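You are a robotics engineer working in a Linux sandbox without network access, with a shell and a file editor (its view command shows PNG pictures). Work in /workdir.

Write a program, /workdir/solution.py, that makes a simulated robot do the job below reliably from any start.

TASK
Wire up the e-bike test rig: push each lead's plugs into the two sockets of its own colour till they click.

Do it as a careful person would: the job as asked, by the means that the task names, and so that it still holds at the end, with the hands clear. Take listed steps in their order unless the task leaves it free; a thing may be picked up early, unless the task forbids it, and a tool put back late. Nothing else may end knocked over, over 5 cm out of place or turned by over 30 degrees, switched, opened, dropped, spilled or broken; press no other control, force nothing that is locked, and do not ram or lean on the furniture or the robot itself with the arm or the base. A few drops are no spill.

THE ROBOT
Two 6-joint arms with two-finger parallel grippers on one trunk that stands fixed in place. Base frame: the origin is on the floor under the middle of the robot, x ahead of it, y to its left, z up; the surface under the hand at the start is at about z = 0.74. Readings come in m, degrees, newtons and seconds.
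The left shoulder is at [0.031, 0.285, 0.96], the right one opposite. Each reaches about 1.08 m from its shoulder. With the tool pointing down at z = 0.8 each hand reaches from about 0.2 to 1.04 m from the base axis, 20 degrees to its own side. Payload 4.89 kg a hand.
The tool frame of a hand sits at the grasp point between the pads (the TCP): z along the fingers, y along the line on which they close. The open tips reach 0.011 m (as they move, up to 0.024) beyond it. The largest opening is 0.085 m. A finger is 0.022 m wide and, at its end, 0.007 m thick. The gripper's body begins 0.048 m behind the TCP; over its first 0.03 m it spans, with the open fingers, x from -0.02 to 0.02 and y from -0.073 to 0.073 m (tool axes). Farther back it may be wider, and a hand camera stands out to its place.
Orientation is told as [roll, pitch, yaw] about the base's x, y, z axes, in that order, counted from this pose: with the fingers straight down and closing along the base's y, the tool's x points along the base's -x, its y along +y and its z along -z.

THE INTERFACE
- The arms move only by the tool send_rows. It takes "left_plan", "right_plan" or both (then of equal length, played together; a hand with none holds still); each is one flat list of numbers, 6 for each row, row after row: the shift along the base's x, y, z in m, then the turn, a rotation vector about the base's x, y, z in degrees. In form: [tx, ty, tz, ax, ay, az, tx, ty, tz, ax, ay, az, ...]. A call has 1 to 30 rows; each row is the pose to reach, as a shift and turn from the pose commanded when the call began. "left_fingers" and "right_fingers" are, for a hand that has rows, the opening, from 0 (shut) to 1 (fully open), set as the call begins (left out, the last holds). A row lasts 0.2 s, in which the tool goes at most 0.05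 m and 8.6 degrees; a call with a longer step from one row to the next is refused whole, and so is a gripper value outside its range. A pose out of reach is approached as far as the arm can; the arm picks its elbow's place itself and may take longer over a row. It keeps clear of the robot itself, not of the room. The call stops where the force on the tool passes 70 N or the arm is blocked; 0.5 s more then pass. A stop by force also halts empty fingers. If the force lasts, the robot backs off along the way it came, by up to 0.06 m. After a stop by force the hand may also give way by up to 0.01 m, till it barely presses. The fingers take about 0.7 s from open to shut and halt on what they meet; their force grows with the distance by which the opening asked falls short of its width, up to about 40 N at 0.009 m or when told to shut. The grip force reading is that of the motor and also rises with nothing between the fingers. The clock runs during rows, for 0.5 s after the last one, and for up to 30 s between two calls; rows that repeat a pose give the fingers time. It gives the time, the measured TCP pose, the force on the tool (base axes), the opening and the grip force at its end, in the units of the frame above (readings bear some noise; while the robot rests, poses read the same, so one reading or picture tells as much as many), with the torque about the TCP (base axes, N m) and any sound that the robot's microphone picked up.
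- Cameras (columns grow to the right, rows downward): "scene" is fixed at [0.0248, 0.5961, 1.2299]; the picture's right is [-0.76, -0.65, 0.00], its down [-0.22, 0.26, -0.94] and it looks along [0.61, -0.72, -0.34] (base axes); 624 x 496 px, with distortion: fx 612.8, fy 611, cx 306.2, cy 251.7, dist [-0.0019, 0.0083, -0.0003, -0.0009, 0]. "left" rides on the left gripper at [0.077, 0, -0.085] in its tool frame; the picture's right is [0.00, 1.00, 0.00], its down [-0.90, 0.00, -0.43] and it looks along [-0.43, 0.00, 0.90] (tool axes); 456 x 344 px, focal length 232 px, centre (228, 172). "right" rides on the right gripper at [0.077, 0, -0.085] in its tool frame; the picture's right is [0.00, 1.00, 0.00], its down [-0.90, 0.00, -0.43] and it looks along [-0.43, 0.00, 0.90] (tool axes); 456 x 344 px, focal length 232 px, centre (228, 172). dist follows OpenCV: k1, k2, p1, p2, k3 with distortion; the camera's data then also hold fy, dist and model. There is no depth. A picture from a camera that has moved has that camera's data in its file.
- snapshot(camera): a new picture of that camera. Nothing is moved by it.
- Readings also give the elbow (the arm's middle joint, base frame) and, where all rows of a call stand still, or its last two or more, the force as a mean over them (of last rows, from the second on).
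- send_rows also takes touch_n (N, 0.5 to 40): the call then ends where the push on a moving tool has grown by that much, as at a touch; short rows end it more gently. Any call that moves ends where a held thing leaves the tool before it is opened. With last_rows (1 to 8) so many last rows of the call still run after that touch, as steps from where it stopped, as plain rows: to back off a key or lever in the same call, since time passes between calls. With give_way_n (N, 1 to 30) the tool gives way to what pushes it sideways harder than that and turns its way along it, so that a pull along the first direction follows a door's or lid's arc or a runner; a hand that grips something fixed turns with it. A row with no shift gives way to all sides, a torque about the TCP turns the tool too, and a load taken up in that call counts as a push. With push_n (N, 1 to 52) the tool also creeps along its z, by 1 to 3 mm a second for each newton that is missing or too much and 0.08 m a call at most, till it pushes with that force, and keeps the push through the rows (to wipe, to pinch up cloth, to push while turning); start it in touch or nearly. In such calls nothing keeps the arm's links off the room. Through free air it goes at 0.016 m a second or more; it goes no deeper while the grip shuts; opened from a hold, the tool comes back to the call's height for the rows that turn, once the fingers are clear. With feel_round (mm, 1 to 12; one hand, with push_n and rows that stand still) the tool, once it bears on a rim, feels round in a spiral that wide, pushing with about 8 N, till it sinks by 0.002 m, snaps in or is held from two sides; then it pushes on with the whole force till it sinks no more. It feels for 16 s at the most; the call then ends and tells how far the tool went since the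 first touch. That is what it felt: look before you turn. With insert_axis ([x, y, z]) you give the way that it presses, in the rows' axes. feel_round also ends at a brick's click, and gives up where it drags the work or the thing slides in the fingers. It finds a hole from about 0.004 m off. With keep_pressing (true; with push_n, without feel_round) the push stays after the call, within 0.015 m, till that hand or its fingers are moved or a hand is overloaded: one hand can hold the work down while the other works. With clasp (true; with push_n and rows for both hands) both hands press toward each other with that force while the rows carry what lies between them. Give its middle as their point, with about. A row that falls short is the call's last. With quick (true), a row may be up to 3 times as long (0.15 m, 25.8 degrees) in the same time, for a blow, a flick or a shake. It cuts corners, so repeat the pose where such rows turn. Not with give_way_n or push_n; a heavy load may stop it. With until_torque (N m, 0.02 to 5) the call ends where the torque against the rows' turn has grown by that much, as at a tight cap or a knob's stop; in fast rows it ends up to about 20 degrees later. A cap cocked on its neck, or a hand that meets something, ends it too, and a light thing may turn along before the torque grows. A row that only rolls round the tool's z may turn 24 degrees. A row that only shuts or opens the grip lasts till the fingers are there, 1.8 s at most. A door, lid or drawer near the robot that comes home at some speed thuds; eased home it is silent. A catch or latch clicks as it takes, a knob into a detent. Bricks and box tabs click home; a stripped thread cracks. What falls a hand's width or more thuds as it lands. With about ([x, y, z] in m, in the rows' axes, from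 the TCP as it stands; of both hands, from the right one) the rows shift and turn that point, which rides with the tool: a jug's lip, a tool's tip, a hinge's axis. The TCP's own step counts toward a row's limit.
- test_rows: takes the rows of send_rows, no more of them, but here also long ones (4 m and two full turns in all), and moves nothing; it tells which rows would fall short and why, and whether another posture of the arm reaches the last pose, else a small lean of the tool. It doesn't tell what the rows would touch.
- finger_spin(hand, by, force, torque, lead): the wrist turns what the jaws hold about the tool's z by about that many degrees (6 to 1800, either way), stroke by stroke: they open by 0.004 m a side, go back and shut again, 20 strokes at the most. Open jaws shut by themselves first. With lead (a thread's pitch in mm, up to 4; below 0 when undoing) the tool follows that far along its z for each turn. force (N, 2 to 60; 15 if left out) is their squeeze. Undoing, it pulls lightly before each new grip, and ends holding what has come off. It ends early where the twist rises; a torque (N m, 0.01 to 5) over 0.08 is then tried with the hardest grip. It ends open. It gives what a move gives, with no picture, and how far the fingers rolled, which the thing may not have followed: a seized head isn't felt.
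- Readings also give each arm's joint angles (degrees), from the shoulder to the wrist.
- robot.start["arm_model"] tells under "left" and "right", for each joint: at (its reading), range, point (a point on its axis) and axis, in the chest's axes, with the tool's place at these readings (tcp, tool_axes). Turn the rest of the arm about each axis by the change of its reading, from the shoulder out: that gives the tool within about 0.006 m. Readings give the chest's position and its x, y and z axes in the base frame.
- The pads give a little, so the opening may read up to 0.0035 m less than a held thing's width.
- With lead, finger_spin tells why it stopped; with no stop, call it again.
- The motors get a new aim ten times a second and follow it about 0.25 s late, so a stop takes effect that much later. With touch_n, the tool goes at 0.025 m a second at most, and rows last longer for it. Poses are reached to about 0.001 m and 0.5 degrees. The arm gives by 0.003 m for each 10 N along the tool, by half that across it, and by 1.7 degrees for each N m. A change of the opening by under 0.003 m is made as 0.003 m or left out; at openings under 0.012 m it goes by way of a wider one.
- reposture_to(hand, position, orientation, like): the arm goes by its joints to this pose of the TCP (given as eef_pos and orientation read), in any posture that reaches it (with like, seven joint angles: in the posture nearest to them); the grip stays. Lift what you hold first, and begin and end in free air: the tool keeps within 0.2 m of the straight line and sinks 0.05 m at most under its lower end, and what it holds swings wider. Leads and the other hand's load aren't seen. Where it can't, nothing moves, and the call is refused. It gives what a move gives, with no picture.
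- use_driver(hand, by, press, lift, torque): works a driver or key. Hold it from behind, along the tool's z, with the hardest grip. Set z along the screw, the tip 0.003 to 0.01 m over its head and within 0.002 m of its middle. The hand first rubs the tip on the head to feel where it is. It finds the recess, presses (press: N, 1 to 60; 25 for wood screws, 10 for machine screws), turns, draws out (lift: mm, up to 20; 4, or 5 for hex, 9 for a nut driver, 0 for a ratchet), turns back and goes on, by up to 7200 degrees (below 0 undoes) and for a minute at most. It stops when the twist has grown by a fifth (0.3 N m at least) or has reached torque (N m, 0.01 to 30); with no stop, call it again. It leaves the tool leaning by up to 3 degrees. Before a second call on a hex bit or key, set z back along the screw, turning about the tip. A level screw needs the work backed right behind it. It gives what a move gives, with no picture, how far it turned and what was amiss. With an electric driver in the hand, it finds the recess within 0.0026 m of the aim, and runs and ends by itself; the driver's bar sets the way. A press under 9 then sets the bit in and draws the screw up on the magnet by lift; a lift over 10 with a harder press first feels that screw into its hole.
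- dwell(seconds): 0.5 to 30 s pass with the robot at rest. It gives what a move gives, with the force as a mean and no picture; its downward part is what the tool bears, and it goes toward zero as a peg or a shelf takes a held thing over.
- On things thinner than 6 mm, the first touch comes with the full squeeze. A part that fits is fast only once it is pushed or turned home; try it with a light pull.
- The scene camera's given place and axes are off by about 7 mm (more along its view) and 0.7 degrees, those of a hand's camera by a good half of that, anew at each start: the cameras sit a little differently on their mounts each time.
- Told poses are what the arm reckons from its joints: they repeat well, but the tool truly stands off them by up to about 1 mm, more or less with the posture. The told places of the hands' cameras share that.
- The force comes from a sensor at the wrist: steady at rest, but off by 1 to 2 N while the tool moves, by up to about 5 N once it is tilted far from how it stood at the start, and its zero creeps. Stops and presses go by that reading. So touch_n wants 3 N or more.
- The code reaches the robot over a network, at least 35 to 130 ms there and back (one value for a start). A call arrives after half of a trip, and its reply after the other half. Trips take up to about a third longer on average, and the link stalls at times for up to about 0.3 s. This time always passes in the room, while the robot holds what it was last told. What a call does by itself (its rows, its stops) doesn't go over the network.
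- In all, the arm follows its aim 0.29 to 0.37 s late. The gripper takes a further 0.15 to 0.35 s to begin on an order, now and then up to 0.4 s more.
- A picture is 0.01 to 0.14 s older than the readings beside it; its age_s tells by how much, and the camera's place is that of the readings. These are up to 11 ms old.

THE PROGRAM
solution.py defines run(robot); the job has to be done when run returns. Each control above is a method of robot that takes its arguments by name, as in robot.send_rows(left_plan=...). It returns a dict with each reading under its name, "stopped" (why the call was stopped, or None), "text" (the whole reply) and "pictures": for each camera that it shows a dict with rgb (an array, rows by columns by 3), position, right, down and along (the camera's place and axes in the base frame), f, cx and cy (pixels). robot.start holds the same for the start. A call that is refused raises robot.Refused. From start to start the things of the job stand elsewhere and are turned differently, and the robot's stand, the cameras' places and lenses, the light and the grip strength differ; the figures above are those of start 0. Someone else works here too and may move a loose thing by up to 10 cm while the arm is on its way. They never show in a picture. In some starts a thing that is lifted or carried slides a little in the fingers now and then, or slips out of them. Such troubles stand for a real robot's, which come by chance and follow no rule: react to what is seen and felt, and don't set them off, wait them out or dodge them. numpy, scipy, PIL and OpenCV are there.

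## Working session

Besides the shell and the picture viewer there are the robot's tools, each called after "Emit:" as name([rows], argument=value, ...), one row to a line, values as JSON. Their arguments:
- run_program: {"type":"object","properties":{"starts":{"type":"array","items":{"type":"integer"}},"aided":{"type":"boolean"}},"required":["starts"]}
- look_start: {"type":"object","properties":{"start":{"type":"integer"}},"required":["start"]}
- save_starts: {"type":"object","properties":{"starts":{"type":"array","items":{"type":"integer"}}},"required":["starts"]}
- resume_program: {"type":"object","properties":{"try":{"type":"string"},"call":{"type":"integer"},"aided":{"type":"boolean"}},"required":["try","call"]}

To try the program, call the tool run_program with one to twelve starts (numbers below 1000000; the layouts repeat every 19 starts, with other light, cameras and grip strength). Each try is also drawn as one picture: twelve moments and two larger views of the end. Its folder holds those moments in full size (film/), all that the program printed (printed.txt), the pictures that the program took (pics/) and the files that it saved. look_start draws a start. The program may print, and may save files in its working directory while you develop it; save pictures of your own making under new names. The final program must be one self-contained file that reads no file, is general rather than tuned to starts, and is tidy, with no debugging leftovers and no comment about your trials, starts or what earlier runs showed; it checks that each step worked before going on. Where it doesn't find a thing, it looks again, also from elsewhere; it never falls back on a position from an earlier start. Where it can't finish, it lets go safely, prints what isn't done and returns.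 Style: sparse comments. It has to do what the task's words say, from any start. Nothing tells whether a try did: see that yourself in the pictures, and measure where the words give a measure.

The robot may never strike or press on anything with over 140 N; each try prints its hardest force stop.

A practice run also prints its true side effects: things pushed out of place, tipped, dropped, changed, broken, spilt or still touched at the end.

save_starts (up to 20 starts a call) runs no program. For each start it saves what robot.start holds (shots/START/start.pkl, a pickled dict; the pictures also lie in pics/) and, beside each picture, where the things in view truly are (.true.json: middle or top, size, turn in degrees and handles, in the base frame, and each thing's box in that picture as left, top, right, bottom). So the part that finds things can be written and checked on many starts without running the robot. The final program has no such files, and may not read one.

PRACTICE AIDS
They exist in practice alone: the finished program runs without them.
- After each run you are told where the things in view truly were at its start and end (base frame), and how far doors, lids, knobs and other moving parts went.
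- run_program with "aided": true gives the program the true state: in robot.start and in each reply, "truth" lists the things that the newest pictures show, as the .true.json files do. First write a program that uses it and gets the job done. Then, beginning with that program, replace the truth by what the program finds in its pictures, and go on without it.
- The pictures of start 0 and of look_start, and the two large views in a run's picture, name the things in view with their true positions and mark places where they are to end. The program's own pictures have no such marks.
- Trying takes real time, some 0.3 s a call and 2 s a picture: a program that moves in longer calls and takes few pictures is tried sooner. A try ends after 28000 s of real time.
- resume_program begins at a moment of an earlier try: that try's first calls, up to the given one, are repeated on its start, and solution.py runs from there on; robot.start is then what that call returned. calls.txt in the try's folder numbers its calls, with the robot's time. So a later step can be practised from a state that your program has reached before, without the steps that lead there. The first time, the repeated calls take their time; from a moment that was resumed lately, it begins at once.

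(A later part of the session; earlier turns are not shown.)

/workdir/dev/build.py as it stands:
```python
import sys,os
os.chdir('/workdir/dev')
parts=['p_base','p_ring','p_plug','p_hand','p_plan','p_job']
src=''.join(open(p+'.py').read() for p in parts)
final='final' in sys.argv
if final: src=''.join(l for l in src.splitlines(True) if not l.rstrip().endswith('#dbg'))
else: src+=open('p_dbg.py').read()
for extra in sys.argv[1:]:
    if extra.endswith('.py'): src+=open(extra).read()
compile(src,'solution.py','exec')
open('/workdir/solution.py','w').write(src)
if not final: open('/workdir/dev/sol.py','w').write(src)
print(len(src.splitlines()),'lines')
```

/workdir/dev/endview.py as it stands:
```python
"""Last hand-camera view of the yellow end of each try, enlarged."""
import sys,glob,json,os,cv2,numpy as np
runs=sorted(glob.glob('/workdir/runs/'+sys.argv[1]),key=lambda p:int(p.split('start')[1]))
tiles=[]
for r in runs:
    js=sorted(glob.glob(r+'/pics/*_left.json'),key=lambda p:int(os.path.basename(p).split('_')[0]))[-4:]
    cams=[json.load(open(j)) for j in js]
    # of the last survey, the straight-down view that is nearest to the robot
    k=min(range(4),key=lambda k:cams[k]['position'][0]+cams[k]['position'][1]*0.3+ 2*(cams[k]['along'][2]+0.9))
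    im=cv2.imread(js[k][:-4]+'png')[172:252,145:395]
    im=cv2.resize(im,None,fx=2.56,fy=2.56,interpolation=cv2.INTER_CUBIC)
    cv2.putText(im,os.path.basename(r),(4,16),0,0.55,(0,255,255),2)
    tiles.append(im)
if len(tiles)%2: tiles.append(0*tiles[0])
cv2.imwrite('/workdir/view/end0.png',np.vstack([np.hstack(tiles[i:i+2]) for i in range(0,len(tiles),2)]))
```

Emit:
run_program(starts=[239,300,301,302,303,304,305,306,307,308,309,310])

```text
start 239: the program ran to its end; ended at 678 s after 352 calls; force stops 0; side effects: none; picture: runs/041_start239/film.png
truly, at the start (base frame, m): red lead middle [0.876, 0.094, 0.743]; red plug middle [0.875, -0.004, 0.746], turned 167.0 degrees; red plug middle [0.834, 0.006, 0.746], turned 167.0 degrees; purple lead middle [0.743, 0.133, 0.743]; purple plug middle [0.746, 0.036, 0.746], turned 169.0 degrees; purple plug middle [0.705, 0.044, 0.746], turned 169.0 degrees; green lead middle [0.509, 0.126, 0.744]; green plug middle [0.56, 0.046, 0.746], turned -162.0 degrees; green plug middle [0.521, 0.027, 0.747], turned -164.0 degrees; blue lead middle [0.643, 0.087, 0.743]; blue plug middle [0.657, -0.009, 0.746], turned 176.0 degrees; blue plug middle [0.615, -0.006, 0.746], turned 176.0 degrees; white lead middle [0.471, 0.12, 0.745]; white plug middle [0.441, 0.025, 0.746], turned 152.0 degrees; white plug middle [0.401, 0.052, 0.746], turned 147.0 degrees; yellow lead middle [0.282, 0.168, 0.743]
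truly, at the end (base frame, m): red lead middle [0.766, 0.036, 0.767]; red plug middle [0.87, -0.039, 0.78], turned -180.0 degrees; red plug middle [0.66, -0.039, 0.78], turned 180.0 degrees; purple lead middle [0.712, 0.043, 0.76]; purple plug middle [0.8, -0.039, 0.78], turned -179.0 degrees; purple plug middle [0.628, -0.039, 0.78], turned 180.0 degrees; green lead middle [0.62, 0.029, 0.768]; green plug middle [0.73, -0.039, 0.78], turned -180.0 degrees; green plug middle [0.564, -0.039, 0.78], turned -179.0 degrees; blue lead middle [0.513, 0.047, 0.77]; blue plug middle [0.596, -0.039, 0.78], turned -179.0 degrees; blue plug middle [0.43, -0.039, 0.78], turned 180.0 degrees; white lead middle [0.462, 0.039, 0.769]; white plug middle [0.532, -0.039, 0.78], turned 179.0 degrees; white plug middle [0.36, -0.039, 0.78], turned 179.0 degrees; yellow lead middle [0.395, 0.038, 0.774]
#83 call 352 t678 real 1585 seated 12
All twelve plugs have clicked home.

start 300: the program ran to its end; ended at 744 s after 357 calls; force stops 0; side effects: none; picture: runs/041_start300/film.png
truly, at the start (base frame, m): red lead middle [0.861, 0.024, 0.743]; red plug middle [0.911, -0.06, 0.746], turned -162.0 degrees; red plug middle [0.871, -0.072, 0.746], turned -162.0 degrees; purple lead middle [0.748, 0.085, 0.743]; purple plug middle [0.81, 0.01, 0.746], turned -153.0 degrees; purple plug middle [0.773, -0.009, 0.746], turned -153.0 degrees; green lead middle [0.629, 0.095, 0.743]; green plug middle [0.614, -0.001, 0.746], turned 159.0 degrees; green plug middle [0.575, 0.014, 0.746], turned 159.0 degrees; blue lead middle [0.694, 0.018, 0.743]; blue plug middle [0.691, -0.079, 0.746], turned 166.0 degrees; blue plug middle [0.65, -0.069, 0.746], turned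 166.0 degrees; white lead middle [0.488, 0.116, 0.744]; white plug middle [0.486, 0.018, 0.747], turned 168.0 degrees; white plug middle [0.446, 0.029, 0.746], turned 166.0 degrees; yellow lead middle [0.493, 0.019, 0.743]
truly, at the end (base frame, m): red lead middle [0.81, -0.012, 0.769]; red plug middle [0.919, -0.088, 0.78], turned -177.0 degrees; red plug middle [0.711, -0.088, 0.78], turned 178.0 degrees; purple lead middle [0.773, -0.01, 0.763]; purple plug middle [0.85, -0.089, 0.78], turned -180.0 degrees; purple plug middle [0.678, -0.089, 0.78], turned 179.0 degrees; green lead middle [0.697, -0.004, 0.769]; green plug middle [0.78, -0.089, 0.78], turned -180.0 degrees; green plug middle [0.614, -0.089, 0.78], turned -179.0 degrees; blue lead middle [0.561, -0.004, 0.764]; blue plug middle [0.645, -0.089, 0.78], turned -179.0 degrees; blue plug middle [0.48, -0.089, 0.78], turned 179.0 degrees; white lead middle [0.497, -0.017, 0.775]; white plug middle [0.41, -0.089, 0.78], turned 179.0 degrees; white plug middle [0.581, -0.089, 0.781], turned -178.0 degrees; yellow lead middle [0.445, -0.015, 0.762]
#84 call 357 t744 real 1672 seated 12
All twelve plugs have clicked home.

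start 301: the program ran to its end; ended at 990 s after 477 calls; force stops 0; side effects: none; picture: runs/041_start301/film.png
truly, at the start (base frame, m): red lead middle [0.892, 0.106, 0.743]; red plug middle [0.881, 0.009, 0.746], turned 161.0 degrees; red plug middle [0.842, 0.023, 0.746], turned 161.0 degrees; purple lead middle [0.727, 0.178, 0.743]; purple plug middle [0.752, 0.084, 0.746], turned -177.0 degrees; purple plug middle [0.71, 0.082, 0.746], turned -177.0 degrees; green lead middle [0.535, 0.12, 0.743]; green plug middle [0.528, 0.023, 0.746], turned 164.0 degrees; green plug middle [0.488, 0.035, 0.746], turned 164.0 degrees; blue lead middle [0.649, 0.119, 0.743]; blue plug middle [0.647, 0.021, 0.746], turned 166.0 degrees; blue plug middle [0.606, 0.031, 0.746], turned 166.0 degrees; white lead middle [0.453, 0.164, 0.743]; white plug middle [0.44, 0.068, 0.746], turned 159.0 degrees; white plug middle [0.4, 0.083, 0.746], turned 159.0 degrees; yellow lead middle [0.332, 0.108, 0.743]
truly, at the end (base frame, m): red lead middle [0.765, 0.037, 0.769]; red plug middle [0.87, -0.039, 0.78], turned -179.0 degrees; red plug middle [0.66, -0.039, 0.78], turned 180.0 degrees; purple lead middle [0.713, 0.044, 0.764]; purple plug middle [0.8, -0.039, 0.78], turned -180.0 degrees; purple plug middle [0.628, -0.039, 0.78], turned 180.0 degrees; green lead middle [0.647, 0.046, 0.767]; green plug middle [0.729, -0.039, 0.78], turned -178.0 degrees; green plug middle [0.564, -0.039, 0.78], turned 179.0 degrees; blue lead middle [0.513, 0.047, 0.771]; blue plug middle [0.596, -0.039, 0.78], turned 180.0 degrees; blue plug middle [0.43, -0.039, 0.78], turned 180.0 degrees; white lead middle [0.445, 0.043, 0.761]; white plug middle [0.531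, -0.039, 0.78], turned -179.0 degrees; white plug middle [0.36, -0.039, 0.78], turned 179.0 degrees; yellow lead middle [0.396, 0.031, 0.772]
#113 call 477 t990 real 2267 seated 12
All twelve plugs have clicked home.

start 302: the program ran to its end; ended at 680 s after 354 calls; force stops 0; side effects: none; picture: runs/041_start302/film.png
truly, at the start (base frame, m): red lead middle [0.827, 0.117, 0.743]; red plug middle [0.866, 0.028, 0.746], turned -169.0 degrees; red plug middle [0.825, 0.02, 0.746], turned -169.0 degrees; purple lead middle [0.699, 0.187, 0.743]; purple plug middle [0.722, 0.093, 0.746], turned -179.0 degrees; purple plug middle [0.68, 0.092, 0.746], turned -179.0 degrees; green lead middle [0.552, 0.068, 0.743]; green plug middle [0.531, -0.027, 0.746], turned 155.0 degrees; green plug middle [0.493, -0.009, 0.746], turned 155.0 degrees; blue lead middle [0.647, 0.079, 0.743]; blue plug middle [0.656, -0.019, 0.746], turned 169.0 degrees; blue plug middle [0.615, -0.011, 0.746], turned 169.0 degrees; white lead middle [0.402, 0.13, 0.743]; white plug middle [0.42, 0.043, 0.746], turned -165.0 degrees; white plug middle [0.379, 0.033, 0.746], turned -165.0 degrees; yellow lead middle [0.374, 0.193, 0.743]
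truly, at the end (base frame, m): red lead middle [0.765, 0.037, 0.769]; red plug middle [0.87, -0.039, 0.78], turned -179.0 degrees; red plug middle [0.66, -0.039, 0.78], turned 179.0 degrees; purple lead middle [0.714, 0.045, 0.765]; purple plug middle [0.799, -0.039, 0.78], turned -178.0 degrees; purple plug middle [0.628, -0.039, 0.78], turned 179.0 degrees; green lead middle [0.647, 0.046, 0.771]; green plug middle [0.73, -0.039, 0.78], turned -180.0 degrees; green plug middle [0.564, -0.038, 0.781], turned 180.0 degrees; blue lead middle [0.511, 0.046, 0.765]; blue plug middle [0.596, -0.039, 0.78], turned -179.0 degrees; blue plug middle [0.43, -0.039, 0.78], turned 179.0 degrees; white lead middle [0.452, 0.044, 0.769]; white plug middle [0.532, -0.039, 0.78], turned -179.0 degrees; yellow lead middle [0.395, 0.037, 0.773]; yellow plug middle [0.5, -0.039, 0.78], turned -179.0 degrees
#84 call 354 t680 real 1478 seated 12
All twelve plugs have clicked home.

start 303: the program ran to its end; ended at 953 s after 473 calls; force stops 0; side effects: none; picture: runs/041_start303/film.png
truly, at the start (base frame, m): red lead middle [0.74, 0.286, 0.743]; red plug middle [0.819, 0.229, 0.746], turned -139.0 degrees; red plug middle [0.788, 0.201, 0.746], turned -139.0 degrees; purple lead middle [0.751, 0.136, 0.743]; purple plug middle [0.847, 0.12, 0.746], turned -112.0 degrees; purple plug middle [0.831, 0.081, 0.746], turned -112.0 degrees; green lead middle [0.614, 0.009, 0.743]; green plug middle [0.667, -0.072, 0.746], turned -159.0 degrees; green plug middle [0.628, -0.087, 0.746], turned -159.0 degrees; blue lead middle [0.65, 0.111, 0.743]; blue plug middle [0.744, 0.088, 0.746], turned -117.0 degrees; blue plug middle [0.725, 0.05, 0.746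], turned -117.0 degrees; white lead middle [0.487, -0.077, 0.743]; white plug middle [0.58, -0.104, 0.746], turned -119.0 degrees; white plug middle [0.56, -0.141, 0.746], turned -119.0 degrees; yellow lead middle [0.439, -0.154, 0.743]
truly, at the end (base frame, m): red lead middle [0.795, 0.139, 0.769]; red plug middle [0.925, 0.163, 0.78], turned -135.0 degrees; red plug middle [0.777, 0.015, 0.78], turned -135.0 degrees; purple lead middle [0.766, 0.115, 0.764]; purple plug middle [0.876, 0.114, 0.78], turned -135.0 degrees; purple plug middle [0.755, -0.007, 0.78], turned -136.0 degrees; green lead middle [0.708, 0.066, 0.769]; green plug middle [0.826, 0.064, 0.78], turned -134.0 degrees; green plug middle [0.709, -0.053, 0.78], turned -135.0 degrees; blue lead middle [0.614, -0.029, 0.763]; blue plug middle [0.732, -0.03, 0.78], turned -135.0 degrees; blue plug middle [0.614, -0.148, 0.78], turned -135.0 degrees; white lead middle [0.576, -0.073, 0.767]; white plug middle [0.686, -0.076, 0.78], turned -134.0 degrees; white plug middle [0.565, -0.197, 0.779], turned -135.0 degrees; yellow lead middle [0.536, -0.119, 0.77]
#94 call 473 t953 real 2168 seated 12
All twelve plugs have clicked home.

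start 304: the program ran to its end; ended at 1023 s after 513 calls; force stops 0; side effects: none; picture: runs/041_start304/film.png
truly, at the start (base frame, m): red lead middle [0.914, 0.092, 0.743]; red plug middle [0.918, -0.005, 0.746], turned 169.0 degrees; red plug middle [0.876, 0.002, 0.746], turned 169.0 degrees; purple lead middle [0.818, 0.021, 0.743]; purple plug middle [0.854, -0.07, 0.746], turned -171.0 degrees; purple plug middle [0.812, -0.076, 0.746], turned -171.0 degrees; green lead middle [0.592, 0.032, 0.743]; green plug middle [0.611, -0.063, 0.746], turned 179.0 degrees; green plug middle [0.569, -0.062, 0.746], turned 179.0 degrees; blue lead middle [0.713, 0.044, 0.743]; blue plug middle [0.731, -0.052, 0.746], turned 178.0 degrees; blue plug middle [0.689, -0.051, 0.746], turned 178.0 degrees; white lead middle [0.475, 0.051, 0.743]; white plug middle [0.477, -0.046, 0.746], turned 169.0 degrees; white plug middle [0.436, -0.038, 0.746], turned 169.0 degrees; yellow lead middle [0.37, 0.059, 0.743]
truly, at the end (base frame, m): red lead middle [0.811, -0.012, 0.774]; red plug middle [0.92, -0.089, 0.78], turned -180.0 degrees; red plug middle [0.71, -0.089, 0.78], turned 179.0 degrees; purple lead middle [0.77, -0.012, 0.766]; purple plug middle [0.85, -0.089, 0.78], turned -180.0 degrees; purple plug middle [0.678, -0.089, 0.78], turned 180.0 degrees; green lead middle [0.697, -0.005, 0.765]; green plug middle [0.78, -0.089, 0.78], turned 180.0 degrees; green plug middle [0.614, -0.089, 0.78], turned 180.0 degrees; blue lead middle [0.564, -0.004, 0.765]; blue plug middle [0.646, -0.089, 0.78], turned -180.0 degrees; blue plug middle [0.48, -0.089, 0.78], turned 180.0 degrees; white lead middle [0.486, -0.012, 0.763]; white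 plug middle [0.582, -0.089, 0.78], turned 180.0 degrees; white plug middle [0.41, -0.089, 0.78], turned 180.0 degrees; yellow lead middle [0.449, -0.014, 0.767]
#106 call 513 t1023 real 2188 seated 12
All twelve plugs have clicked home.

start 305: the program ran to its end; ended at 892 s after 416 calls; force stops 0; side effects: none; picture: runs/041_start305/film.png
truly, at the start (base frame, m): red lead middle [0.8, 0.1, 0.743]; red plug middle [0.854, 0.019, 0.746], turned -159.0 degrees; red plug middle [0.815, 0.004, 0.746], turned -159.0 degrees; purple lead middle [0.689, 0.187, 0.743]; purple plug middle [0.7, 0.09, 0.751], turned 177.0 degrees; purple plug middle [0.67, 0.094, 0.747], turned -180.0 degrees; green lead middle [0.54, 0.09, 0.743]; green plug middle [0.533, -0.007, 0.746], turned 164.0 degrees; green plug middle [0.493, 0.005, 0.746], turned 164.0 degrees; blue lead middle [0.682, 0.095, 0.743]; blue plug middle [0.664, 0.0, 0.746], turned 155.0 degrees; blue plug middle [0.624, 0.016, 0.746], turned 156.0 degrees; white lead middle [0.448, 0.156, 0.743]; white plug middle [0.438, 0.059, 0.746], turned 161.0 degrees; white plug middle [0.398, 0.072, 0.746], turned 161.0 degrees; yellow lead middle [0.291, 0.174, 0.743]
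truly, at the end (base frame, m): red lead middle [0.766, 0.036, 0.766]; red plug middle [0.87, -0.039, 0.78], turned -179.0 degrees; red plug middle [0.66, -0.039, 0.78], turned 180.0 degrees; purple lead middle [0.714, 0.045, 0.767]; purple plug middle [0.8, -0.039, 0.78], turned -179.0 degrees; purple plug middle [0.628, -0.039, 0.78], turned 180.0 degrees; green lead middle [0.647, 0.046, 0.769]; green plug middle [0.73, -0.039, 0.78], turned -180.0 degrees; green plug middle [0.564, -0.039, 0.78], turned -180.0 degrees; blue lead middle [0.513, 0.046, 0.764]; blue plug middle [0.596, -0.039, 0.78], turned -179.0 degrees; blue plug middle [0.43, -0.039, 0.78], turned 179.0 degrees; white lead middle [0.446, 0.043, 0.764]; white plug middle [0.532, -0.039, 0.78], turned -180.0 degrees; white plug middle [0.36, -0.039, 0.78], turned 180.0 degrees; yellow lead middle [0.395, 0.038, 0.773]
#102 call 416 t892 real 2121 seated 12
All twelve plugs have clicked home.

start 306: the program ran to its end; ended at 651 s after 348 calls; force stops 0; side effects: none; picture: runs/041_start306/film.png
truly, at the start (base frame, m): red lead middle [0.865, 0.087, 0.743]; red plug middle [0.846, -0.009, 0.746], turned 156.0 degrees; red plug middle [0.808, 0.008, 0.746], turned 156.0 degrees; purple lead middle [0.706, 0.066, 0.743]; purple plug middle [0.732, -0.028, 0.746], turned -177.0 degrees; purple plug middle [0.69, -0.029, 0.746], turned -177.0 degrees; green lead middle [0.528, 0.101, 0.743]; green plug middle [0.542, 0.005, 0.746], turned 176.0 degrees; green plug middle [0.5, 0.008, 0.746], turned 176.0 degrees; blue lead middle [0.63, 0.09, 0.743]; blue plug middle [0.623, -0.007, 0.746], turned 163.0 degrees; blue plug middle [0.582, 0.005, 0.746], turned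 163.0 degrees; white lead middle [0.39, 0.076, 0.743]; white plug middle [0.422, -0.013, 0.746], turned -168.0 degrees; white plug middle [0.381, -0.022, 0.746], turned -168.0 degrees; yellow lead middle [0.304, 0.18, 0.743]
truly, at the end (base frame, m): red lead middle [0.759, 0.036, 0.771]; red plug middle [0.87, -0.039, 0.78], turned -179.0 degrees; red plug middle [0.66, -0.039, 0.78], turned -179.0 degrees; purple lead middle [0.722, 0.04, 0.763]; purple plug middle [0.8, -0.039, 0.78], turned 180.0 degrees; purple plug middle [0.629, -0.039, 0.78], turned 179.0 degrees; green lead middle [0.647, 0.046, 0.771]; green plug middle [0.73, -0.039, 0.78], turned -180.0 degrees; green plug middle [0.564, -0.039, 0.78], turned -180.0 degrees; blue lead middle [0.513, 0.046, 0.765]; blue plug middle [0.596, -0.039, 0.78], turned -179.0 degrees; blue plug middle [0.43, -0.039, 0.78], turned 180.0 degrees; white lead middle [0.448, 0.044, 0.764]; white plug middle [0.532, -0.038, 0.779], turned 180.0 degrees; white plug middle [0.36, -0.039, 0.78], turned 180.0 degrees; yellow lead middle [0.395, 0.037, 0.771]
#78 call 348 t651 real 1401 seated 12
All twelve plugs have clicked home.

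start 307: the program ran to its end; ended at 654 s after 327 calls; force stops 0; side effects: none; picture: runs/041_start307/film.png
truly, at the start (base frame, m): red lead middle [0.764, 0.398, 0.743]; red plug middle [0.846, 0.346, 0.746], turned -135.0 degrees; red plug middle [0.816, 0.316, 0.746], turned -135.0 degrees; purple lead middle [0.681, 0.349, 0.743]; purple plug middle [0.73, 0.265, 0.746], turned -162.0 degrees; purple plug middle [0.69, 0.253, 0.746], turned -162.0 degrees; green lead middle [0.574, 0.103, 0.743]; green plug middle [0.664, 0.067, 0.746], turned -124.0 degrees; green plug middle [0.64, 0.032, 0.746], turned -124.0 degrees; blue lead middle [0.64, 0.199, 0.743]; blue plug middle [0.723, 0.149, 0.746], turned -134.0 degrees; blue plug middle [0.694, 0.119, 0.746], turned -134.0 degrees; white lead middle [0.448, 0.008, 0.743]; white plug middle [0.54, -0.022, 0.746], turned -121.0 degrees; white plug middle [0.519, -0.059, 0.746], turned -121.0 degrees; yellow lead middle [0.389, -0.076, 0.743]
truly, at the end (base frame, m): red lead middle [0.763, 0.25, 0.771]; red plug middle [0.89, 0.27, 0.78], turned -135.0 degrees; red plug middle [0.742, 0.121, 0.78], turned -136.0 degrees; purple lead middle [0.72, 0.219, 0.767]; purple plug middle [0.84, 0.22, 0.78], turned -135.0 degrees; purple plug middle [0.719, 0.099, 0.78], turned -135.0 degrees; green lead middle [0.674, 0.171, 0.764]; green plug middle [0.791, 0.17, 0.78], turned -134.0 degrees; green plug middle [0.674, 0.053, 0.78], turned -136.0 degrees; blue lead middle [0.578, 0.078, 0.769]; blue plug middle [0.696, 0.076, 0.78], turned -135.0 degrees; blue plug middle [0.579, -0.041, 0.78], turned -136.0 degrees; white lead middle [0.529, 0.019, 0.764]; white plug middle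 [0.651, 0.031, 0.78], turned -135.0 degrees; white plug middle [0.529, -0.091, 0.78], turned -135.0 degrees; yellow lead middle [0.506, -0.008, 0.769]
#78 call 327 t654 real 1467 seated 12
All twelve plugs have clicked home.

start 308: the program ran to its end; ended at 672 s after 338 calls; force stops 0; side effects: none; picture: runs/041_start308/film.png
truly, at the start (base frame, m): red lead middle [0.827, 0.069, 0.743]; red plug middle [0.889, -0.006, 0.746], turned -153.0 degrees; red plug middle [0.852, -0.025, 0.746], turned -153.0 degrees; purple lead middle [0.704, 0.175, 0.743]; purple plug middle [0.741, 0.082, 0.746], turned -172.0 degrees; purple plug middle [0.683, 0.079, 0.747], turned -179.0 degrees; green lead middle [0.465, 0.1, 0.743]; green plug middle [0.521, 0.021, 0.746], turned -157.0 degrees; green plug middle [0.482, 0.004, 0.746], turned -157.0 degrees; blue lead middle [0.688, 0.071, 0.743]; blue plug middle [0.659, -0.022, 0.746], turned 150.0 degrees; blue plug middle [0.623, -0.001, 0.746], turned 150.0 degrees; white lead middle [0.387, 0.14, 0.743]; white plug middle [0.43, 0.053, 0.746], turned -166.0 degrees; white plug middle [0.39, 0.043, 0.746], turned -166.0 degrees; yellow lead middle [0.295, 0.139, 0.743]
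truly, at the end (base frame, m): red lead middle [0.765, 0.037, 0.768]; red plug middle [0.87, -0.039, 0.78], turned -179.0 degrees; red plug middle [0.66, -0.039, 0.78], turned 179.0 degrees; purple lead middle [0.713, 0.044, 0.763]; purple plug middle [0.8, -0.039, 0.78], turned -180.0 degrees; purple plug middle [0.628, -0.039, 0.78], turned 179.0 degrees; green lead middle [0.647, 0.046, 0.77]; green plug middle [0.73, -0.039, 0.78], turned -180.0 degrees; green plug middle [0.564, -0.039, 0.78], turned -180.0 degrees; blue lead middle [0.512, 0.045, 0.764]; blue plug middle [0.596, -0.039, 0.78], turned -179.0 degrees; blue plug middle [0.43, -0.039, 0.78], turned 179.0 degrees; white lead middle [0.437, 0.04, 0.763]; white plug middle [0.531, -0.038, 0.779], turned -178.0 degrees; white plug middle [0.36, -0.038, 0.779], turned 180.0 degrees; yellow lead middle [0.402, 0.037, 0.772]
#78 call 338 t672 real 1525 seated 12
All twelve plugs have clicked home.

start 309: the program ran to its end; ended at 652 s after 339 calls; force stops 0; side effects: none; picture: runs/041_start309/film.png
truly, at the start (base frame, m): red lead middle [0.85, 0.176, 0.743]; red plug middle [0.873, 0.082, 0.746], turned -179.0 degrees; red plug middle [0.831, 0.081, 0.746], turned -179.0 degrees; purple lead middle [0.801, 0.072, 0.743]; purple plug middle [0.816, -0.026, 0.746], turned 169.0 degrees; purple plug middle [0.774, -0.018, 0.746], turned 169.0 degrees; green lead middle [0.501, 0.118, 0.743]; green plug middle [0.518, 0.023, 0.746], turned 178.0 degrees; green plug middle [0.476, 0.024, 0.746], turned 178.0 degrees; blue lead middle [0.677, 0.076, 0.743]; blue plug middle [0.644, -0.015, 0.746], turned 147.0 degrees; blue plug middle [0.609, 0.007, 0.746],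 turned 147.0 degrees; white lead middle [0.43, 0.086, 0.743]; white plug middle [0.444, -0.01, 0.746], turned 176.0 degrees; white plug middle [0.402, -0.007, 0.746], turned 176.0 degrees; yellow lead middle [0.276, 0.081, 0.743]
truly, at the end (base frame, m): red lead middle [0.766, 0.037, 0.77]; red plug middle [0.87, -0.039, 0.78], turned 179.0 degrees; red plug middle [0.66, -0.039, 0.78], turned 179.0 degrees; purple lead middle [0.711, 0.045, 0.766]; purple plug middle [0.8, -0.039, 0.78], turned -180.0 degrees; purple plug middle [0.628, -0.039, 0.78], turned 179.0 degrees; green lead middle [0.653, 0.044, 0.762]; green plug middle [0.73, -0.039, 0.78], turned -179.0 degrees; green plug middle [0.565, -0.039, 0.78], turned 178.0 degrees; blue lead middle [0.514, 0.046, 0.767]; blue plug middle [0.596, -0.039, 0.78], turned 179.0 degrees; blue plug middle [0.43, -0.039, 0.78], turned 180.0 degrees; white lead middle [0.437, 0.039, 0.764]; white plug middle [0.532, -0.039, 0.78], turned -179.0 degrees; white plug middle [0.36, -0.039, 0.78], turned 180.0 degrees; yellow lead middle [0.401, 0.036, 0.768]
#78 call 339 t652 real 1418 seated 12
All twelve plugs have clicked home.

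start 310: the program ran to its end; ended at 944 s after 464 calls; force stops 0; side effects: none; picture: runs/041_start310/film.png
truly, at the start (base frame, m): red lead middle [0.806, 0.309, 0.743]; red plug middle [0.864, 0.231, 0.746], turned -156.0 degrees; red plug middle [0.825, 0.214, 0.746], turned -156.0 degrees; purple lead middle [0.704, 0.201, 0.743]; purple plug middle [0.797, 0.171, 0.746], turned -121.0 degrees; purple plug middle [0.775, 0.135, 0.746], turned -121.0 degrees; green lead middle [0.555, 0.076, 0.743]; green plug middle [0.638, 0.026, 0.746], turned -133.0 degrees; green plug middle [0.61, -0.005, 0.746], turned -133.0 degrees; blue lead middle [0.627, 0.175, 0.743]; blue plug middle [0.711, 0.126, 0.746], turned -132.0 degrees; blue plug middle [0.683, 0.095, 0.746], turned -132.0 degrees; white lead middle [0.428, -0.023, 0.746]; white plug middle [0.527, -0.021, 0.747], turned -102.0 degrees; white plug middle [0.513, -0.072, 0.747], turned -106.0 degrees; yellow lead middle [0.464, -0.066, 0.743]
truly, at the end (base frame, m): red lead middle [0.76, 0.149, 0.776]; red plug middle [0.89, 0.199, 0.78], turned -135.0 degrees; red plug middle [0.741, 0.051, 0.779], turned -135.0 degrees; purple lead middle [0.722, 0.151, 0.772]; purple plug middle [0.84, 0.149, 0.78], turned -135.0 degrees; purple plug middle [0.719, 0.028, 0.78], turned -136.0 degrees; green lead middle [0.671, 0.097, 0.762]; green plug middle [0.791, 0.1, 0.78], turned -135.0 degrees; green plug middle [0.674, -0.017, 0.78], turned -135.0 degrees; blue lead middle [0.578, 0.007, 0.769]; blue plug middle [0.696, 0.005, 0.78], turned -135.0 degrees; blue plug middle [0.579, -0.112, 0.78], turned -136.0 degrees; white lead middle [0.532, -0.042, 0.764]; white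 plug middle [0.651, -0.04, 0.78], turned -135.0 degrees; white plug middle [0.529, -0.162, 0.78], turned -135.0 degrees; yellow lead middle [0.501, -0.084, 0.769]
#88 call 464 t944 real 2099 seated 12
All twelve plugs have clicked home.
```

```bash
cd /workdir/dev; python odd.py '041_start*' | cut -c1-210 | head -120; python endview.py '041_start*'
```

```text
===== 041_start239
#60 n 10; gre(-12,96,7 61/-1 0.70) to 150; body 27.6 b plan 49.7 lean 15 open 19 entry [24 24] exit [10 30] cost 19.6; put off (fail)
#65 n 10; gre(-11,81,8 61/-6 0.64) to -16; body 16.0 b plan 8.8 lean 15 open 19 low 0.7 entry [-12 -4] exit [ -0 -10] cost 16.0; shift to [-21 64] turn -36 lift 42 grip at [-49 99 13] r2 face 68 lean 15 open 11
===== 041_start300
#60 n 10; whi(-184,102,9 -39/-11 0.88) to -48; body 11.9 plan 3.4 lean 25 open 19 low 1.2 cost 11.9; shift to [-246 153] turn -29 lift 34 grip at [-153 139 13] r2 face -40 lean 0 open 17 low 5.3 cost 1.9; !! t5
#72 n 11; whi(-279,32,7 -13/-1 0.85) to -48; body inf None plan 7.2 grip None; shift to [-300 100] turn -45 lift 27 grip at [-258 114 2] r2 face -15 lean 15 open 17 exit [ -0 -30] cost 3.9
===== 041_start301
#48 n 8; yel(-244,66,7 -11/0 0.92) to -80; body 0.2 lean 15 open 19 cost 0.2; lay down at [-238 101 26]; !! t472 touch F [-0.2, -0.5, 1.5]
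#54 n 8 MISSING ['yellow']
#58 n 8 MISSING ['yellow']; yel(-238,95,22 -18/2 0.66) to -290; body 0.4 lean 15 open 25 low 14.5 cost 0.4; push | 22.6 26N; push | 22.8 13N | 22.5 23N; lay down at [-291 117 25]; !! t553 touch F [-0.7, -1.5, 2
#71 n 9; yel(-186,127,8 -95/-5 0.86) to -290; body 12.5 plan 2.6 lean 15 open 19 cost 12.5; shift to [-210 140] turn 40 lift 14 grip at [-186 127 8] r6 face 62 SKEW-23 lean 15 open 29 cost 2.0; !! t647 touch F 
#83 n 9; yel(-206,105,10 -69/-17 0.94) to -290; body 2.4 lean 15 open 19 low 2.8 entry [ 8 -8] exit [ -0 -10] cost 2.4; push | 15.4 2N | 13.9 6N | 13.1 13N; again -290 sag 0 width 12.5; push | 21.4 9N | 20.7 16
#89 n 10; blu(26,86,7 -13/0 0.97) to -150; body 10.3 g plan 5.1 lean 15 open 19 entry [8 4] exit [-0 10] cost 2.3; shift to [-29 115] turn -21 lift 26 grip at [ 44 163 2] r2 face -13 lean 15 open 17 exit [ -0 -
===== 041_start302
#36 n 6; gre(-49,27,7 -14/0 0.94) to 150; body 8.0 b plan 9.9 lean 15 open 25 cost 0.0; shift to [-51 58] turn 14 lift 14 grip at [-49 27 7] r6 face -14 lean 15 open 25 cost 5.1
#66 n 10; gre(-51,58,6 -1/-1 0.95) to 150; body 11.1 b plan 8.0 lean 15 open 19 entry [-20 16] exit [-10 20] cost 4.1; shift to [ 20 117] turn 25 lift 30 grip at [-49 166 2] r2 face 3 lean 0 open 17 exit [-70 5
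===== 041_start303
#48 n 8; gre(-62,25,7 12/-1 0.94) to 150; body inf None plan 10.1 grip None; shift to [-49 59] turn 7 lift 39 grip at [-88 161 2] r2 face 15 lean 0 open 17 cost 5.5
#60 n 9; whi(-134,57,7 33/0 0.90) to -48; body 15.2 y plan 10.7 lean 35 open 19 entry [-28 -8] exit [-20 -20] cost 15.2; shift to [-180 160] turn 50 lift 29 grip at [-189 143 2] r2 face 32 lean 30 open 17 exit 
#72 n 10; gre(-59,57,7 15/-1 0.96) to 150; body 11.3 bw plan 9.1 lean 25 open 25 entry [-28 -12] exit [-20 -10] cost 4.3; shift to [ 3 136] turn 29 lift 51 grip at [-83 169 2] r2 face 13 lean 0 open 17 exit [-0
===== 041_start304
#48 n 8; blu(59,54,6 -2/-1 0.98) to -150; body 9.2 g plan 9.1 lean 35 open 19 cost 1.2; shift to [-19 117] turn -29 lift 32 grip at [ 60 174 2] r2 face 1 lean 0 open 17 exit [-80 -50] cost 6.6; short 0.0 width 
#60 n 9; blu(-65,54,6 -31/0 0.97) to -150; body 3.7 lean 25 open 25 entry [-20 -0] exit [-30 10] cost 3.7; !! t520 touch F [-1.8, 1.6, -0.4]
#66 n 9; blu(-65,54,6 -32/-1 0.98) to -150; body 7.7 w plan 3.6 lean 35 open 19 entry [-12 -0] exit [-30 0] cost 3.2; shift to [-64 120] turn -35 lift 21 grip at [-40 95 2] r2 face -31 lean 0 open 17 exit [-40 
#84 n 11; pur(240,19,7 40/3 0.85) to 220; body inf None plan 5.1 grip None; shift to [188 74] turn 4 lift 50 grip at [212 51 2] r2 face 42 lean 15 open 17 cost 1.8; !! t696 touch F [-0.1, -4.0, -0.8]
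#90 n 11; pur(238,19,10 44/-2 0.85) to 220; body inf None plan 6.6 grip None; shift to [188 74] turn -0 lift 20 grip at [209 50 13] r2 face 43 lean 0 open 17 low 5.3 cost 1.7; !! t738 touch F [-0.7, -1.3, 1.3]
===== 041_start305
#48 n 8; pur(-22,99,8 37/-5 0.71) to 220; body 14.6 plan 6.8 lean 25 open 19 cost 14.6; shift to [ 42 148] turn 29 lift 47 grip at [-78 185 2] r2 face 30 lean 30 open 17 exit [ -0 -10] cost 4.8; !! t461 touch F
#54 n 8; pur(-15,94,9 25/-9 0.71) to 220; body 21.0 b plan 4.2 lean 25 open 19 low 1.8 cost 14.0; shift to [ 31 115] turn 18 lift 40 grip at [-38 150 13] r2 face 22 lean 15 open 11 low 5.3 exit [ -0 -10] cost 2
#78 n 10; gre(-49,46,7 -7/0 0.94) to 150; body 12.8 b plan 11.4 lean 35 open 25 entry [-28 12] exit [-20 10] cost 4.8; shift to [-19 43] turn 11 lift 31 grip at [-28 159 2] r2 face -11 lean 0 open 17 exit [-80 
#84 n 10; gre(-45,44,6 -12/0 0.95) to 150; body 11.6 b plan 11.1 lean 35 open 19 entry [-20 12] exit [-20 10] cost 4.6; shift to [35 89] turn 25 lift 30 grip at [-22 151 2] r2 face -9 lean 15 open 11 exit [-80 
===== 041_start306
#60 n 10; gre(-38,60,7 -4/0 0.94) to 150; body 10.8 b plan 7.0 lean 15 open 19 entry [-12 8] exit [-0 10] cost 2.8; shift to [ 35 100] turn 25 lift 28 grip at [-27 156 2] r2 face -9 lean 0 open 17 exit [-50 50]
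===== 041_start307
#60 n 10; blu(45,48,6 1/0 0.98) to -150; body 12.6 g plan 8.3 lean 25 open 19 entry [-20 -12] exit [-10 -10] cost 4.6; shift to [-26 107] turn -25 lift 31 grip at [ 40 162 2] r2 face 2 lean 0 open 17 exit [-70 
===== 041_start308
#48 n 8; gre(-60,76,7 23/-1 0.94) to 150; body 8.0 b plan 6.2 lean 15 open 25 cost 0.0; shift to [ -4 148] turn 29 lift 42 grip at [-92 160 2] r2 face 18 lean 0 open 17 cost 3.6
===== 041_start309
#60 n 10; blu(22,51,6 -33/0 0.97) to -150; body 10.7 g plan 8.0 lean 15 open 19 low 1.8 entry [-0 -0] cost 2.7; shift to [-37 107] turn -29 lift 33 grip at [ 90 157 2] r2 face -32 lean 15 open 11 exit [ -0 -50]
===== 041_start310
#48 n 8; blu(70,89,6 2/0 0.96) to -150; body 8.0 g plan 6.4 lean 15 open 25 cost 0.0; shift to [-11 131] turn -29 lift 36 grip at [ 66 161 2] r2 face 4 lean 0 open 17 exit [-60 50] cost 4.1
#66 n 10; pur(163,52,7 14/0 0.96) to 48; body 3.7 r lean 25 open 19 entry [-16 8] exit [-0 10] cost 3.7; !! t601 touch F [3.4, 1.6, -1.5]; bring failed at [0.056 0.051 0.086] w 12.5
```

View /workdir/view/end0.png

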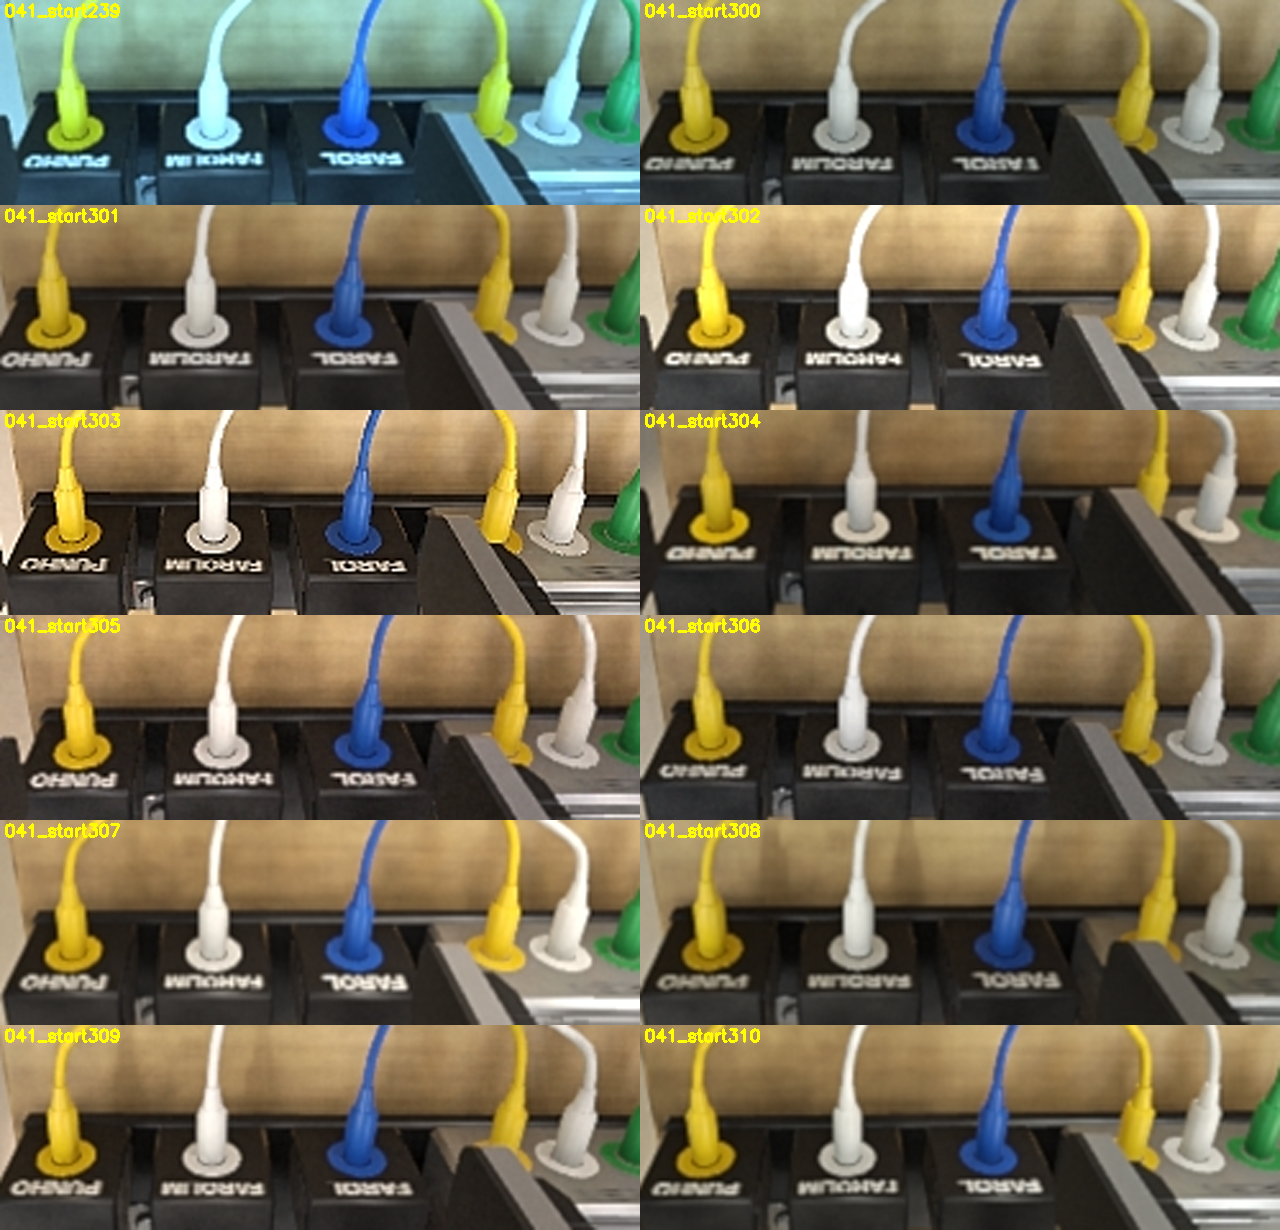

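```bash
cd /workdir/runs; sed -n '/^#48 /,/^#89 /p' 041_start301/trace.txt | cut -c1-260; echo; sed -n '/^#84 /,$p' 041_start304/trace.txt | cut -c1-220 | head -40; grep -l "heard:" 041*/trace.txt; grep -h "bring failed\|LOST\|heard:" 041*/trace.txt
```

```text
#48 call 221 t433 real 926 seated 8
   yel(-244,66,7 -11/0 0.92) to -80 [b14 b22 y15 y9]
   body 0.2  grip at [-244.   66.    7.] r6 face -11 lean 15 open 19 low 0.6 entry None exit [-0.  0.] cost 0.2
   short 0.1 width 12.8
   pre held [-0.2 -0.  20.6] aside 0.0 up -5 nose 0.5
   lay down at [-238.  101.   26.]
   !! t472 touch F [-0.2, -0.5, 1.5]
#54 call 242 t488 real 1068 seated 8 MISSING ['yellow']
#58 call 252 t502 real 1100 seated 8 MISSING ['yellow']
   yel(-238,95,22 -18/2 0.66) to -290 [b13 b19 y10 y9]
   body 0.4  grip at [-238.   95.   22.] r6 face -18 lean 15 open 25 low 14.5 entry None exit [-0.  0.] cost 0.4
   short 0.4 width 12.5
   pre held [-0.6  0.  19.6] aside 0.8 up -1 nose 0.0
   push | 22.6 26N 
   !! t540 stopped in row 2 (left hand): it sank and bears again, or is held from two sides; the commanded pose is now the measured one F [-0.7, -0.5, 1.5]
   feel [ 0.486 23.006 -1.019]  [2.1, -12.5, -91.0]: out the tool's z of: [120.0, -220.0] the left tool went since the first touch: [0.0001, -0.0001, 0.0001] chest position: [-0.0, -0.0, 0.9599] chest axes: [[1.0, 0.0, 0.0], [0.0, 1.0, 0.0], [0.0, 0.0, 1.0]] s
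   push | 22.8 13N  | 22.5 23N 
   lay down at [-291.  117.   25.]
   !! t553 touch F [-0.7, -1.5, 2.4]
#65 call 284 t570 real 1251 seated 8
   yel(-265,94,7 2/0 0.93) to -80 [b13 b21 y18 y11]
   body 0.2  grip at [-265.   94.    7.] r6 face 2 lean 15 open 19 low 0.6 entry None exit [-0.  0.] cost 0.2
   short 0.4 width 12.5
   pre held [-0.4  0.  21.1] aside -0.2 up 1 nose 0.5
   push | 21.0 19N  | 17.1 16N snap | 16.6 22N 
#71 call 307 t621 real 1365 seated 9
   yel(-186,127,8 -95/-5 0.86) to -290 [b16 b24 y10]
   body 12.5  plan 2.6 grip at [-186.  127.    8.] r6 face -95 lean 15 open 19 low 0.6 entry None exit [-0.  0.] cost 12.5
   shift to [-210.  140.] turn 40 lift 14 grip at [-186.  127.    8.] r6 face 62 SKEW-23 lean 15 open 29 low 0.6 entry None exit [-0.  0.] cost 2.0
   short 0.3 width 12.8
   !! t647 touch F [0.6, -1.1, 1.0]
#77 call 325 t666 real 1462 seated 9
   yel(-191,133,7 -99/-2 0.83) to -290 [b15 b21 y5]
   body 1.5 w grip at [-191.  133.    7.] r6 face -99 lean 15 open 25 low 0.6 entry [ 8. -0.] exit [-0.  0.] cost 1.5
   short 0.6 width 13.1
   pre held [-0.5 -0.  20.3] aside -0.5 up -4 nose -3.5
   lay down at [-235.  103.   26.]
#83 call 348 t724 real 1646 seated 9
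   yel(-206,105,10 -69/-17 0.94) to -290 [b16 b21 y12]
   body 2.4  grip at [-206.  105.   10.] r6 face -69 lean 15 open 19 low 2.8 entry [ 8. -8.] exit [ -0. -10.] cost 2.4
   short -0.0 width 12.8
   pre held [-0.5 -0.  19.4] aside -0.2 up -10 nose -5.0
   push | 15.4 2N  | 13.9 6N  | 13.1 13N 
   again -290 sag 0 width 12.5
   push | 21.4 9N  | 20.7 16N  | 19.9 23N  | 16.6 21N  | 15.5 29N snap | 13.5 33N 
#89 call 385 t799 real 1827 seated 10

#84 call 344 t664 real 1422 seated 11
   pur(240,19,7 40/3 0.85) to 220 [p-3]
   body inf None plan 5.1 grip None
   shift to [188.  74.] turn 4 lift 50 grip at [212.  51.   2.] r2 face 42 lean 15 open 17 low 0.6 entry None exit [-0.  0.] cost 1.8
   short -0.3 width 3.6
   !! t696 touch F [-0.1, -4.0, -0.8]
#90 call 364 t712 real 1574 seated 11
   pur(238,19,10 44/-2 0.85) to 220 [p-2]
   body inf None plan 6.6 grip None
   shift to [188.  74.] turn -0 lift 20 grip at [209.  50.  13.] r2 face 43 lean 0 open 17 low 5.3 entry None exit [-0.  0.] cost 1.7
   short 0.3 width 3.3
   !! t738 touch F [-0.7, -1.3, 1.3]
#96 call 383 t755 real 1683 seated 11
   pur(225,36,9 42/-5 0.92) to 220 [p-6]
   body 0.0 r grip at [225.  36.   9.] r6 face 42 lean 15 open 25 low 1.0 entry None exit [-0.  0.] cost 0.0
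   short 0.5 width 13.5
   pre held [-1.1  0.  19.7] aside -0.2 up 0 nose 1.0
   push | 20.8 13N  | 17.2 12N snap | 16.0 17N 
#102 call 405 t795 real 1777 seated 12
   again -290 sag 0 width 12.3
   push | 21.7 9N  | 21.5 18N  | 21.2 25N 
   again -220 sag 0 width 12.9
   push | 22.1 8N  | 21.9 17N  | 21.6 27N 
   again -150 sag 0 width 12.9
   push | 22.0 9N  | 21.7 17N  | 21.3 23N 
   again -80 sag 0 width 12.9
   push | 21.9 8N  | 21.7 16N  | 21.2 23N 
   again -48 sag 0 width 12.9
   push | 22.0 10N  | 21.8 18N  | 21.1 26N 
   again -16 sag 0 width 12.9
   push | 21.6 8N  | 21.4 16N  | 21.3 22N 
   again 16 sag 0 width 12.3
   push | 22.1 7N  | 22.1 16N  | 21.7 24N 
   again 48 sag 0 width 12.9
   push | 21.9 8N  | 21.8 16N  | 21.5 24N 
   again 80 sag 0 width 12.3
   push | 21.8 8N  | 21.6 15N  | 21.2 23N 
   again 150 sag 0 width 12.9
   push | 21.9 7N  | 21.7 15N  | 21.5 22N 
   again 290 sag 0 width 12.9
   bring failed at [-0.215  0.234  0.042] w 3.5
   bring failed at [0.056 0.051 0.086] w 12.5
```

```bash
cd /workdir/dev; mkdir -p v6; cp p_*.py v6/; python build.py final; python lint.py; cp ../solution.py v6/final_solution.py; grep -n "#" ../solution.py | cut -c1-150; grep -n -i "print\|open(\|pickle\|truth\|start\b" ../solution.py | cut -c1-140; head -20 ../solution.py; md5sum ../solution.py
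```

```text
1431 lines
long []
once ['run']
attrs never read set()
undefined set()
leftovers ['        print("Not done: the rig\'s sockets were not found, so nothing is plugged in.")', '        print("A move was refused:", refusal)', '    print("Not done: " + "; ".join(job.undone()) if job.undone() else "All twelve plugs have clicked home.")']
17:# Places along the rig's face, from the controller's middle: (on the controller, on the part's own box).
196:# A plug's outline: radius at places along its axis, counted from its middle towards the pin.
201:# Log ratios red/green and blue/green of each lead, relative to those of the bench.
204:# How much brighter than the bench the white lead is in red, green and blue (log).
228:    # The yellow lead tinges its own shadow on the wood; it ends where its glow has halved.
232:    # Its lit side is as pale as the wood, but less red.
235:    # Burnt out, the white lead loses its tint and is only brighter than the wood round it.
256:        # Sheen and floor are as pale as the white lead, but wider.
637:# The fingers and their links as blocks: half width, thickness beyond the opening, and reach along the tool.
639:# Stances of the fingers: lean, how far they reach below the point, how far back they stand, and a cost.
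644:# Play between the open fingers and the thing, their offset to one side, their skew against its axis, and a cost.
818:    # Shut fingers go down beside the hanging cables and then shoulder them out of the way.
1070:# Places for the hand's camera: s, d, h, then the tool's lean and turn in degrees.
1079:# Distances of a held plug's middle from the face: ready, pin in the hole, and fingertips about to meet the face.
1275:        # The fingers centre the plug, so if it shows to one side, it is the camera that sits off.
329:def climb(score, start, steps, rounds):
331:    best = np.array(start, float)
566:def between(start, goal, step):
567:    (position, axes), (goal_position, goal_axes) = start, goal
579:        self.read(robot.start)
1004:def clutter(scene, colour, start, end):
1005:    """How badly this lead, lying loose, stands in the way of a plug that slides from start to end (s, d)."""
1007:    apart = cdist(np.linspace(end, start, 10), scene.rig.local(points)[:, :2]).min(1)
1299:    def push(self, mouth, start, most, rim=ENTERED):
1303:        for d in np.arange(start - 0.001, -0.006, -0.003):
1335:        start = PLUG_FRONT + 0.006
1336:        hole, level = self.rig.at(self.places[s], 0, SOCKET_HEIGHT), mouth + start * self.rig.axes[1]
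1346:                self.clicked[s] |= self.push(mouth, start - 0.002, most, rim=np.inf)[0]
1424:        print("Not done: the rig's sockets were not found, so nothing is plugged in.")
1429:        print("A move was refused:", refusal)
1431:    print("Not done: " + "; ".join(job.undone()) if job.undone() else "All twelve plugs have clicked home.")
import copy
import functools
import itertools
from collections import Counter

import cv2
import numpy as np
from scipy.optimize import least_squares
from scipy.spatial import cKDTree
from scipy.spatial.distance import cdist
from scipy.spatial.transform import Rotation

UP = np.array([0.0, 0.0, 1.0])
COLOURS = ["red", "purple", "blue", "green", "white", "yellow"]
HUES = {"red": (358, 14), "purple": (268, 22), "blue": (216, 18), "green": (135, 35), "yellow": (51, 9)}

# Places along the rig's face, from the controller's middle: (on the controller, on the part's own box).
SOCKETS = {"red": (0.080, 0.290), "purple": (0.048, 0.220), "blue": (0.016, -0.150),
           "green": (-0.016, 0.150), "white": (-0.048, -0.220), "yellow": (-0.080, -0.290)}
BENCH_Z = 0.74
20026dbedb3d61be790c137f92cadb21  ../solution.py
```

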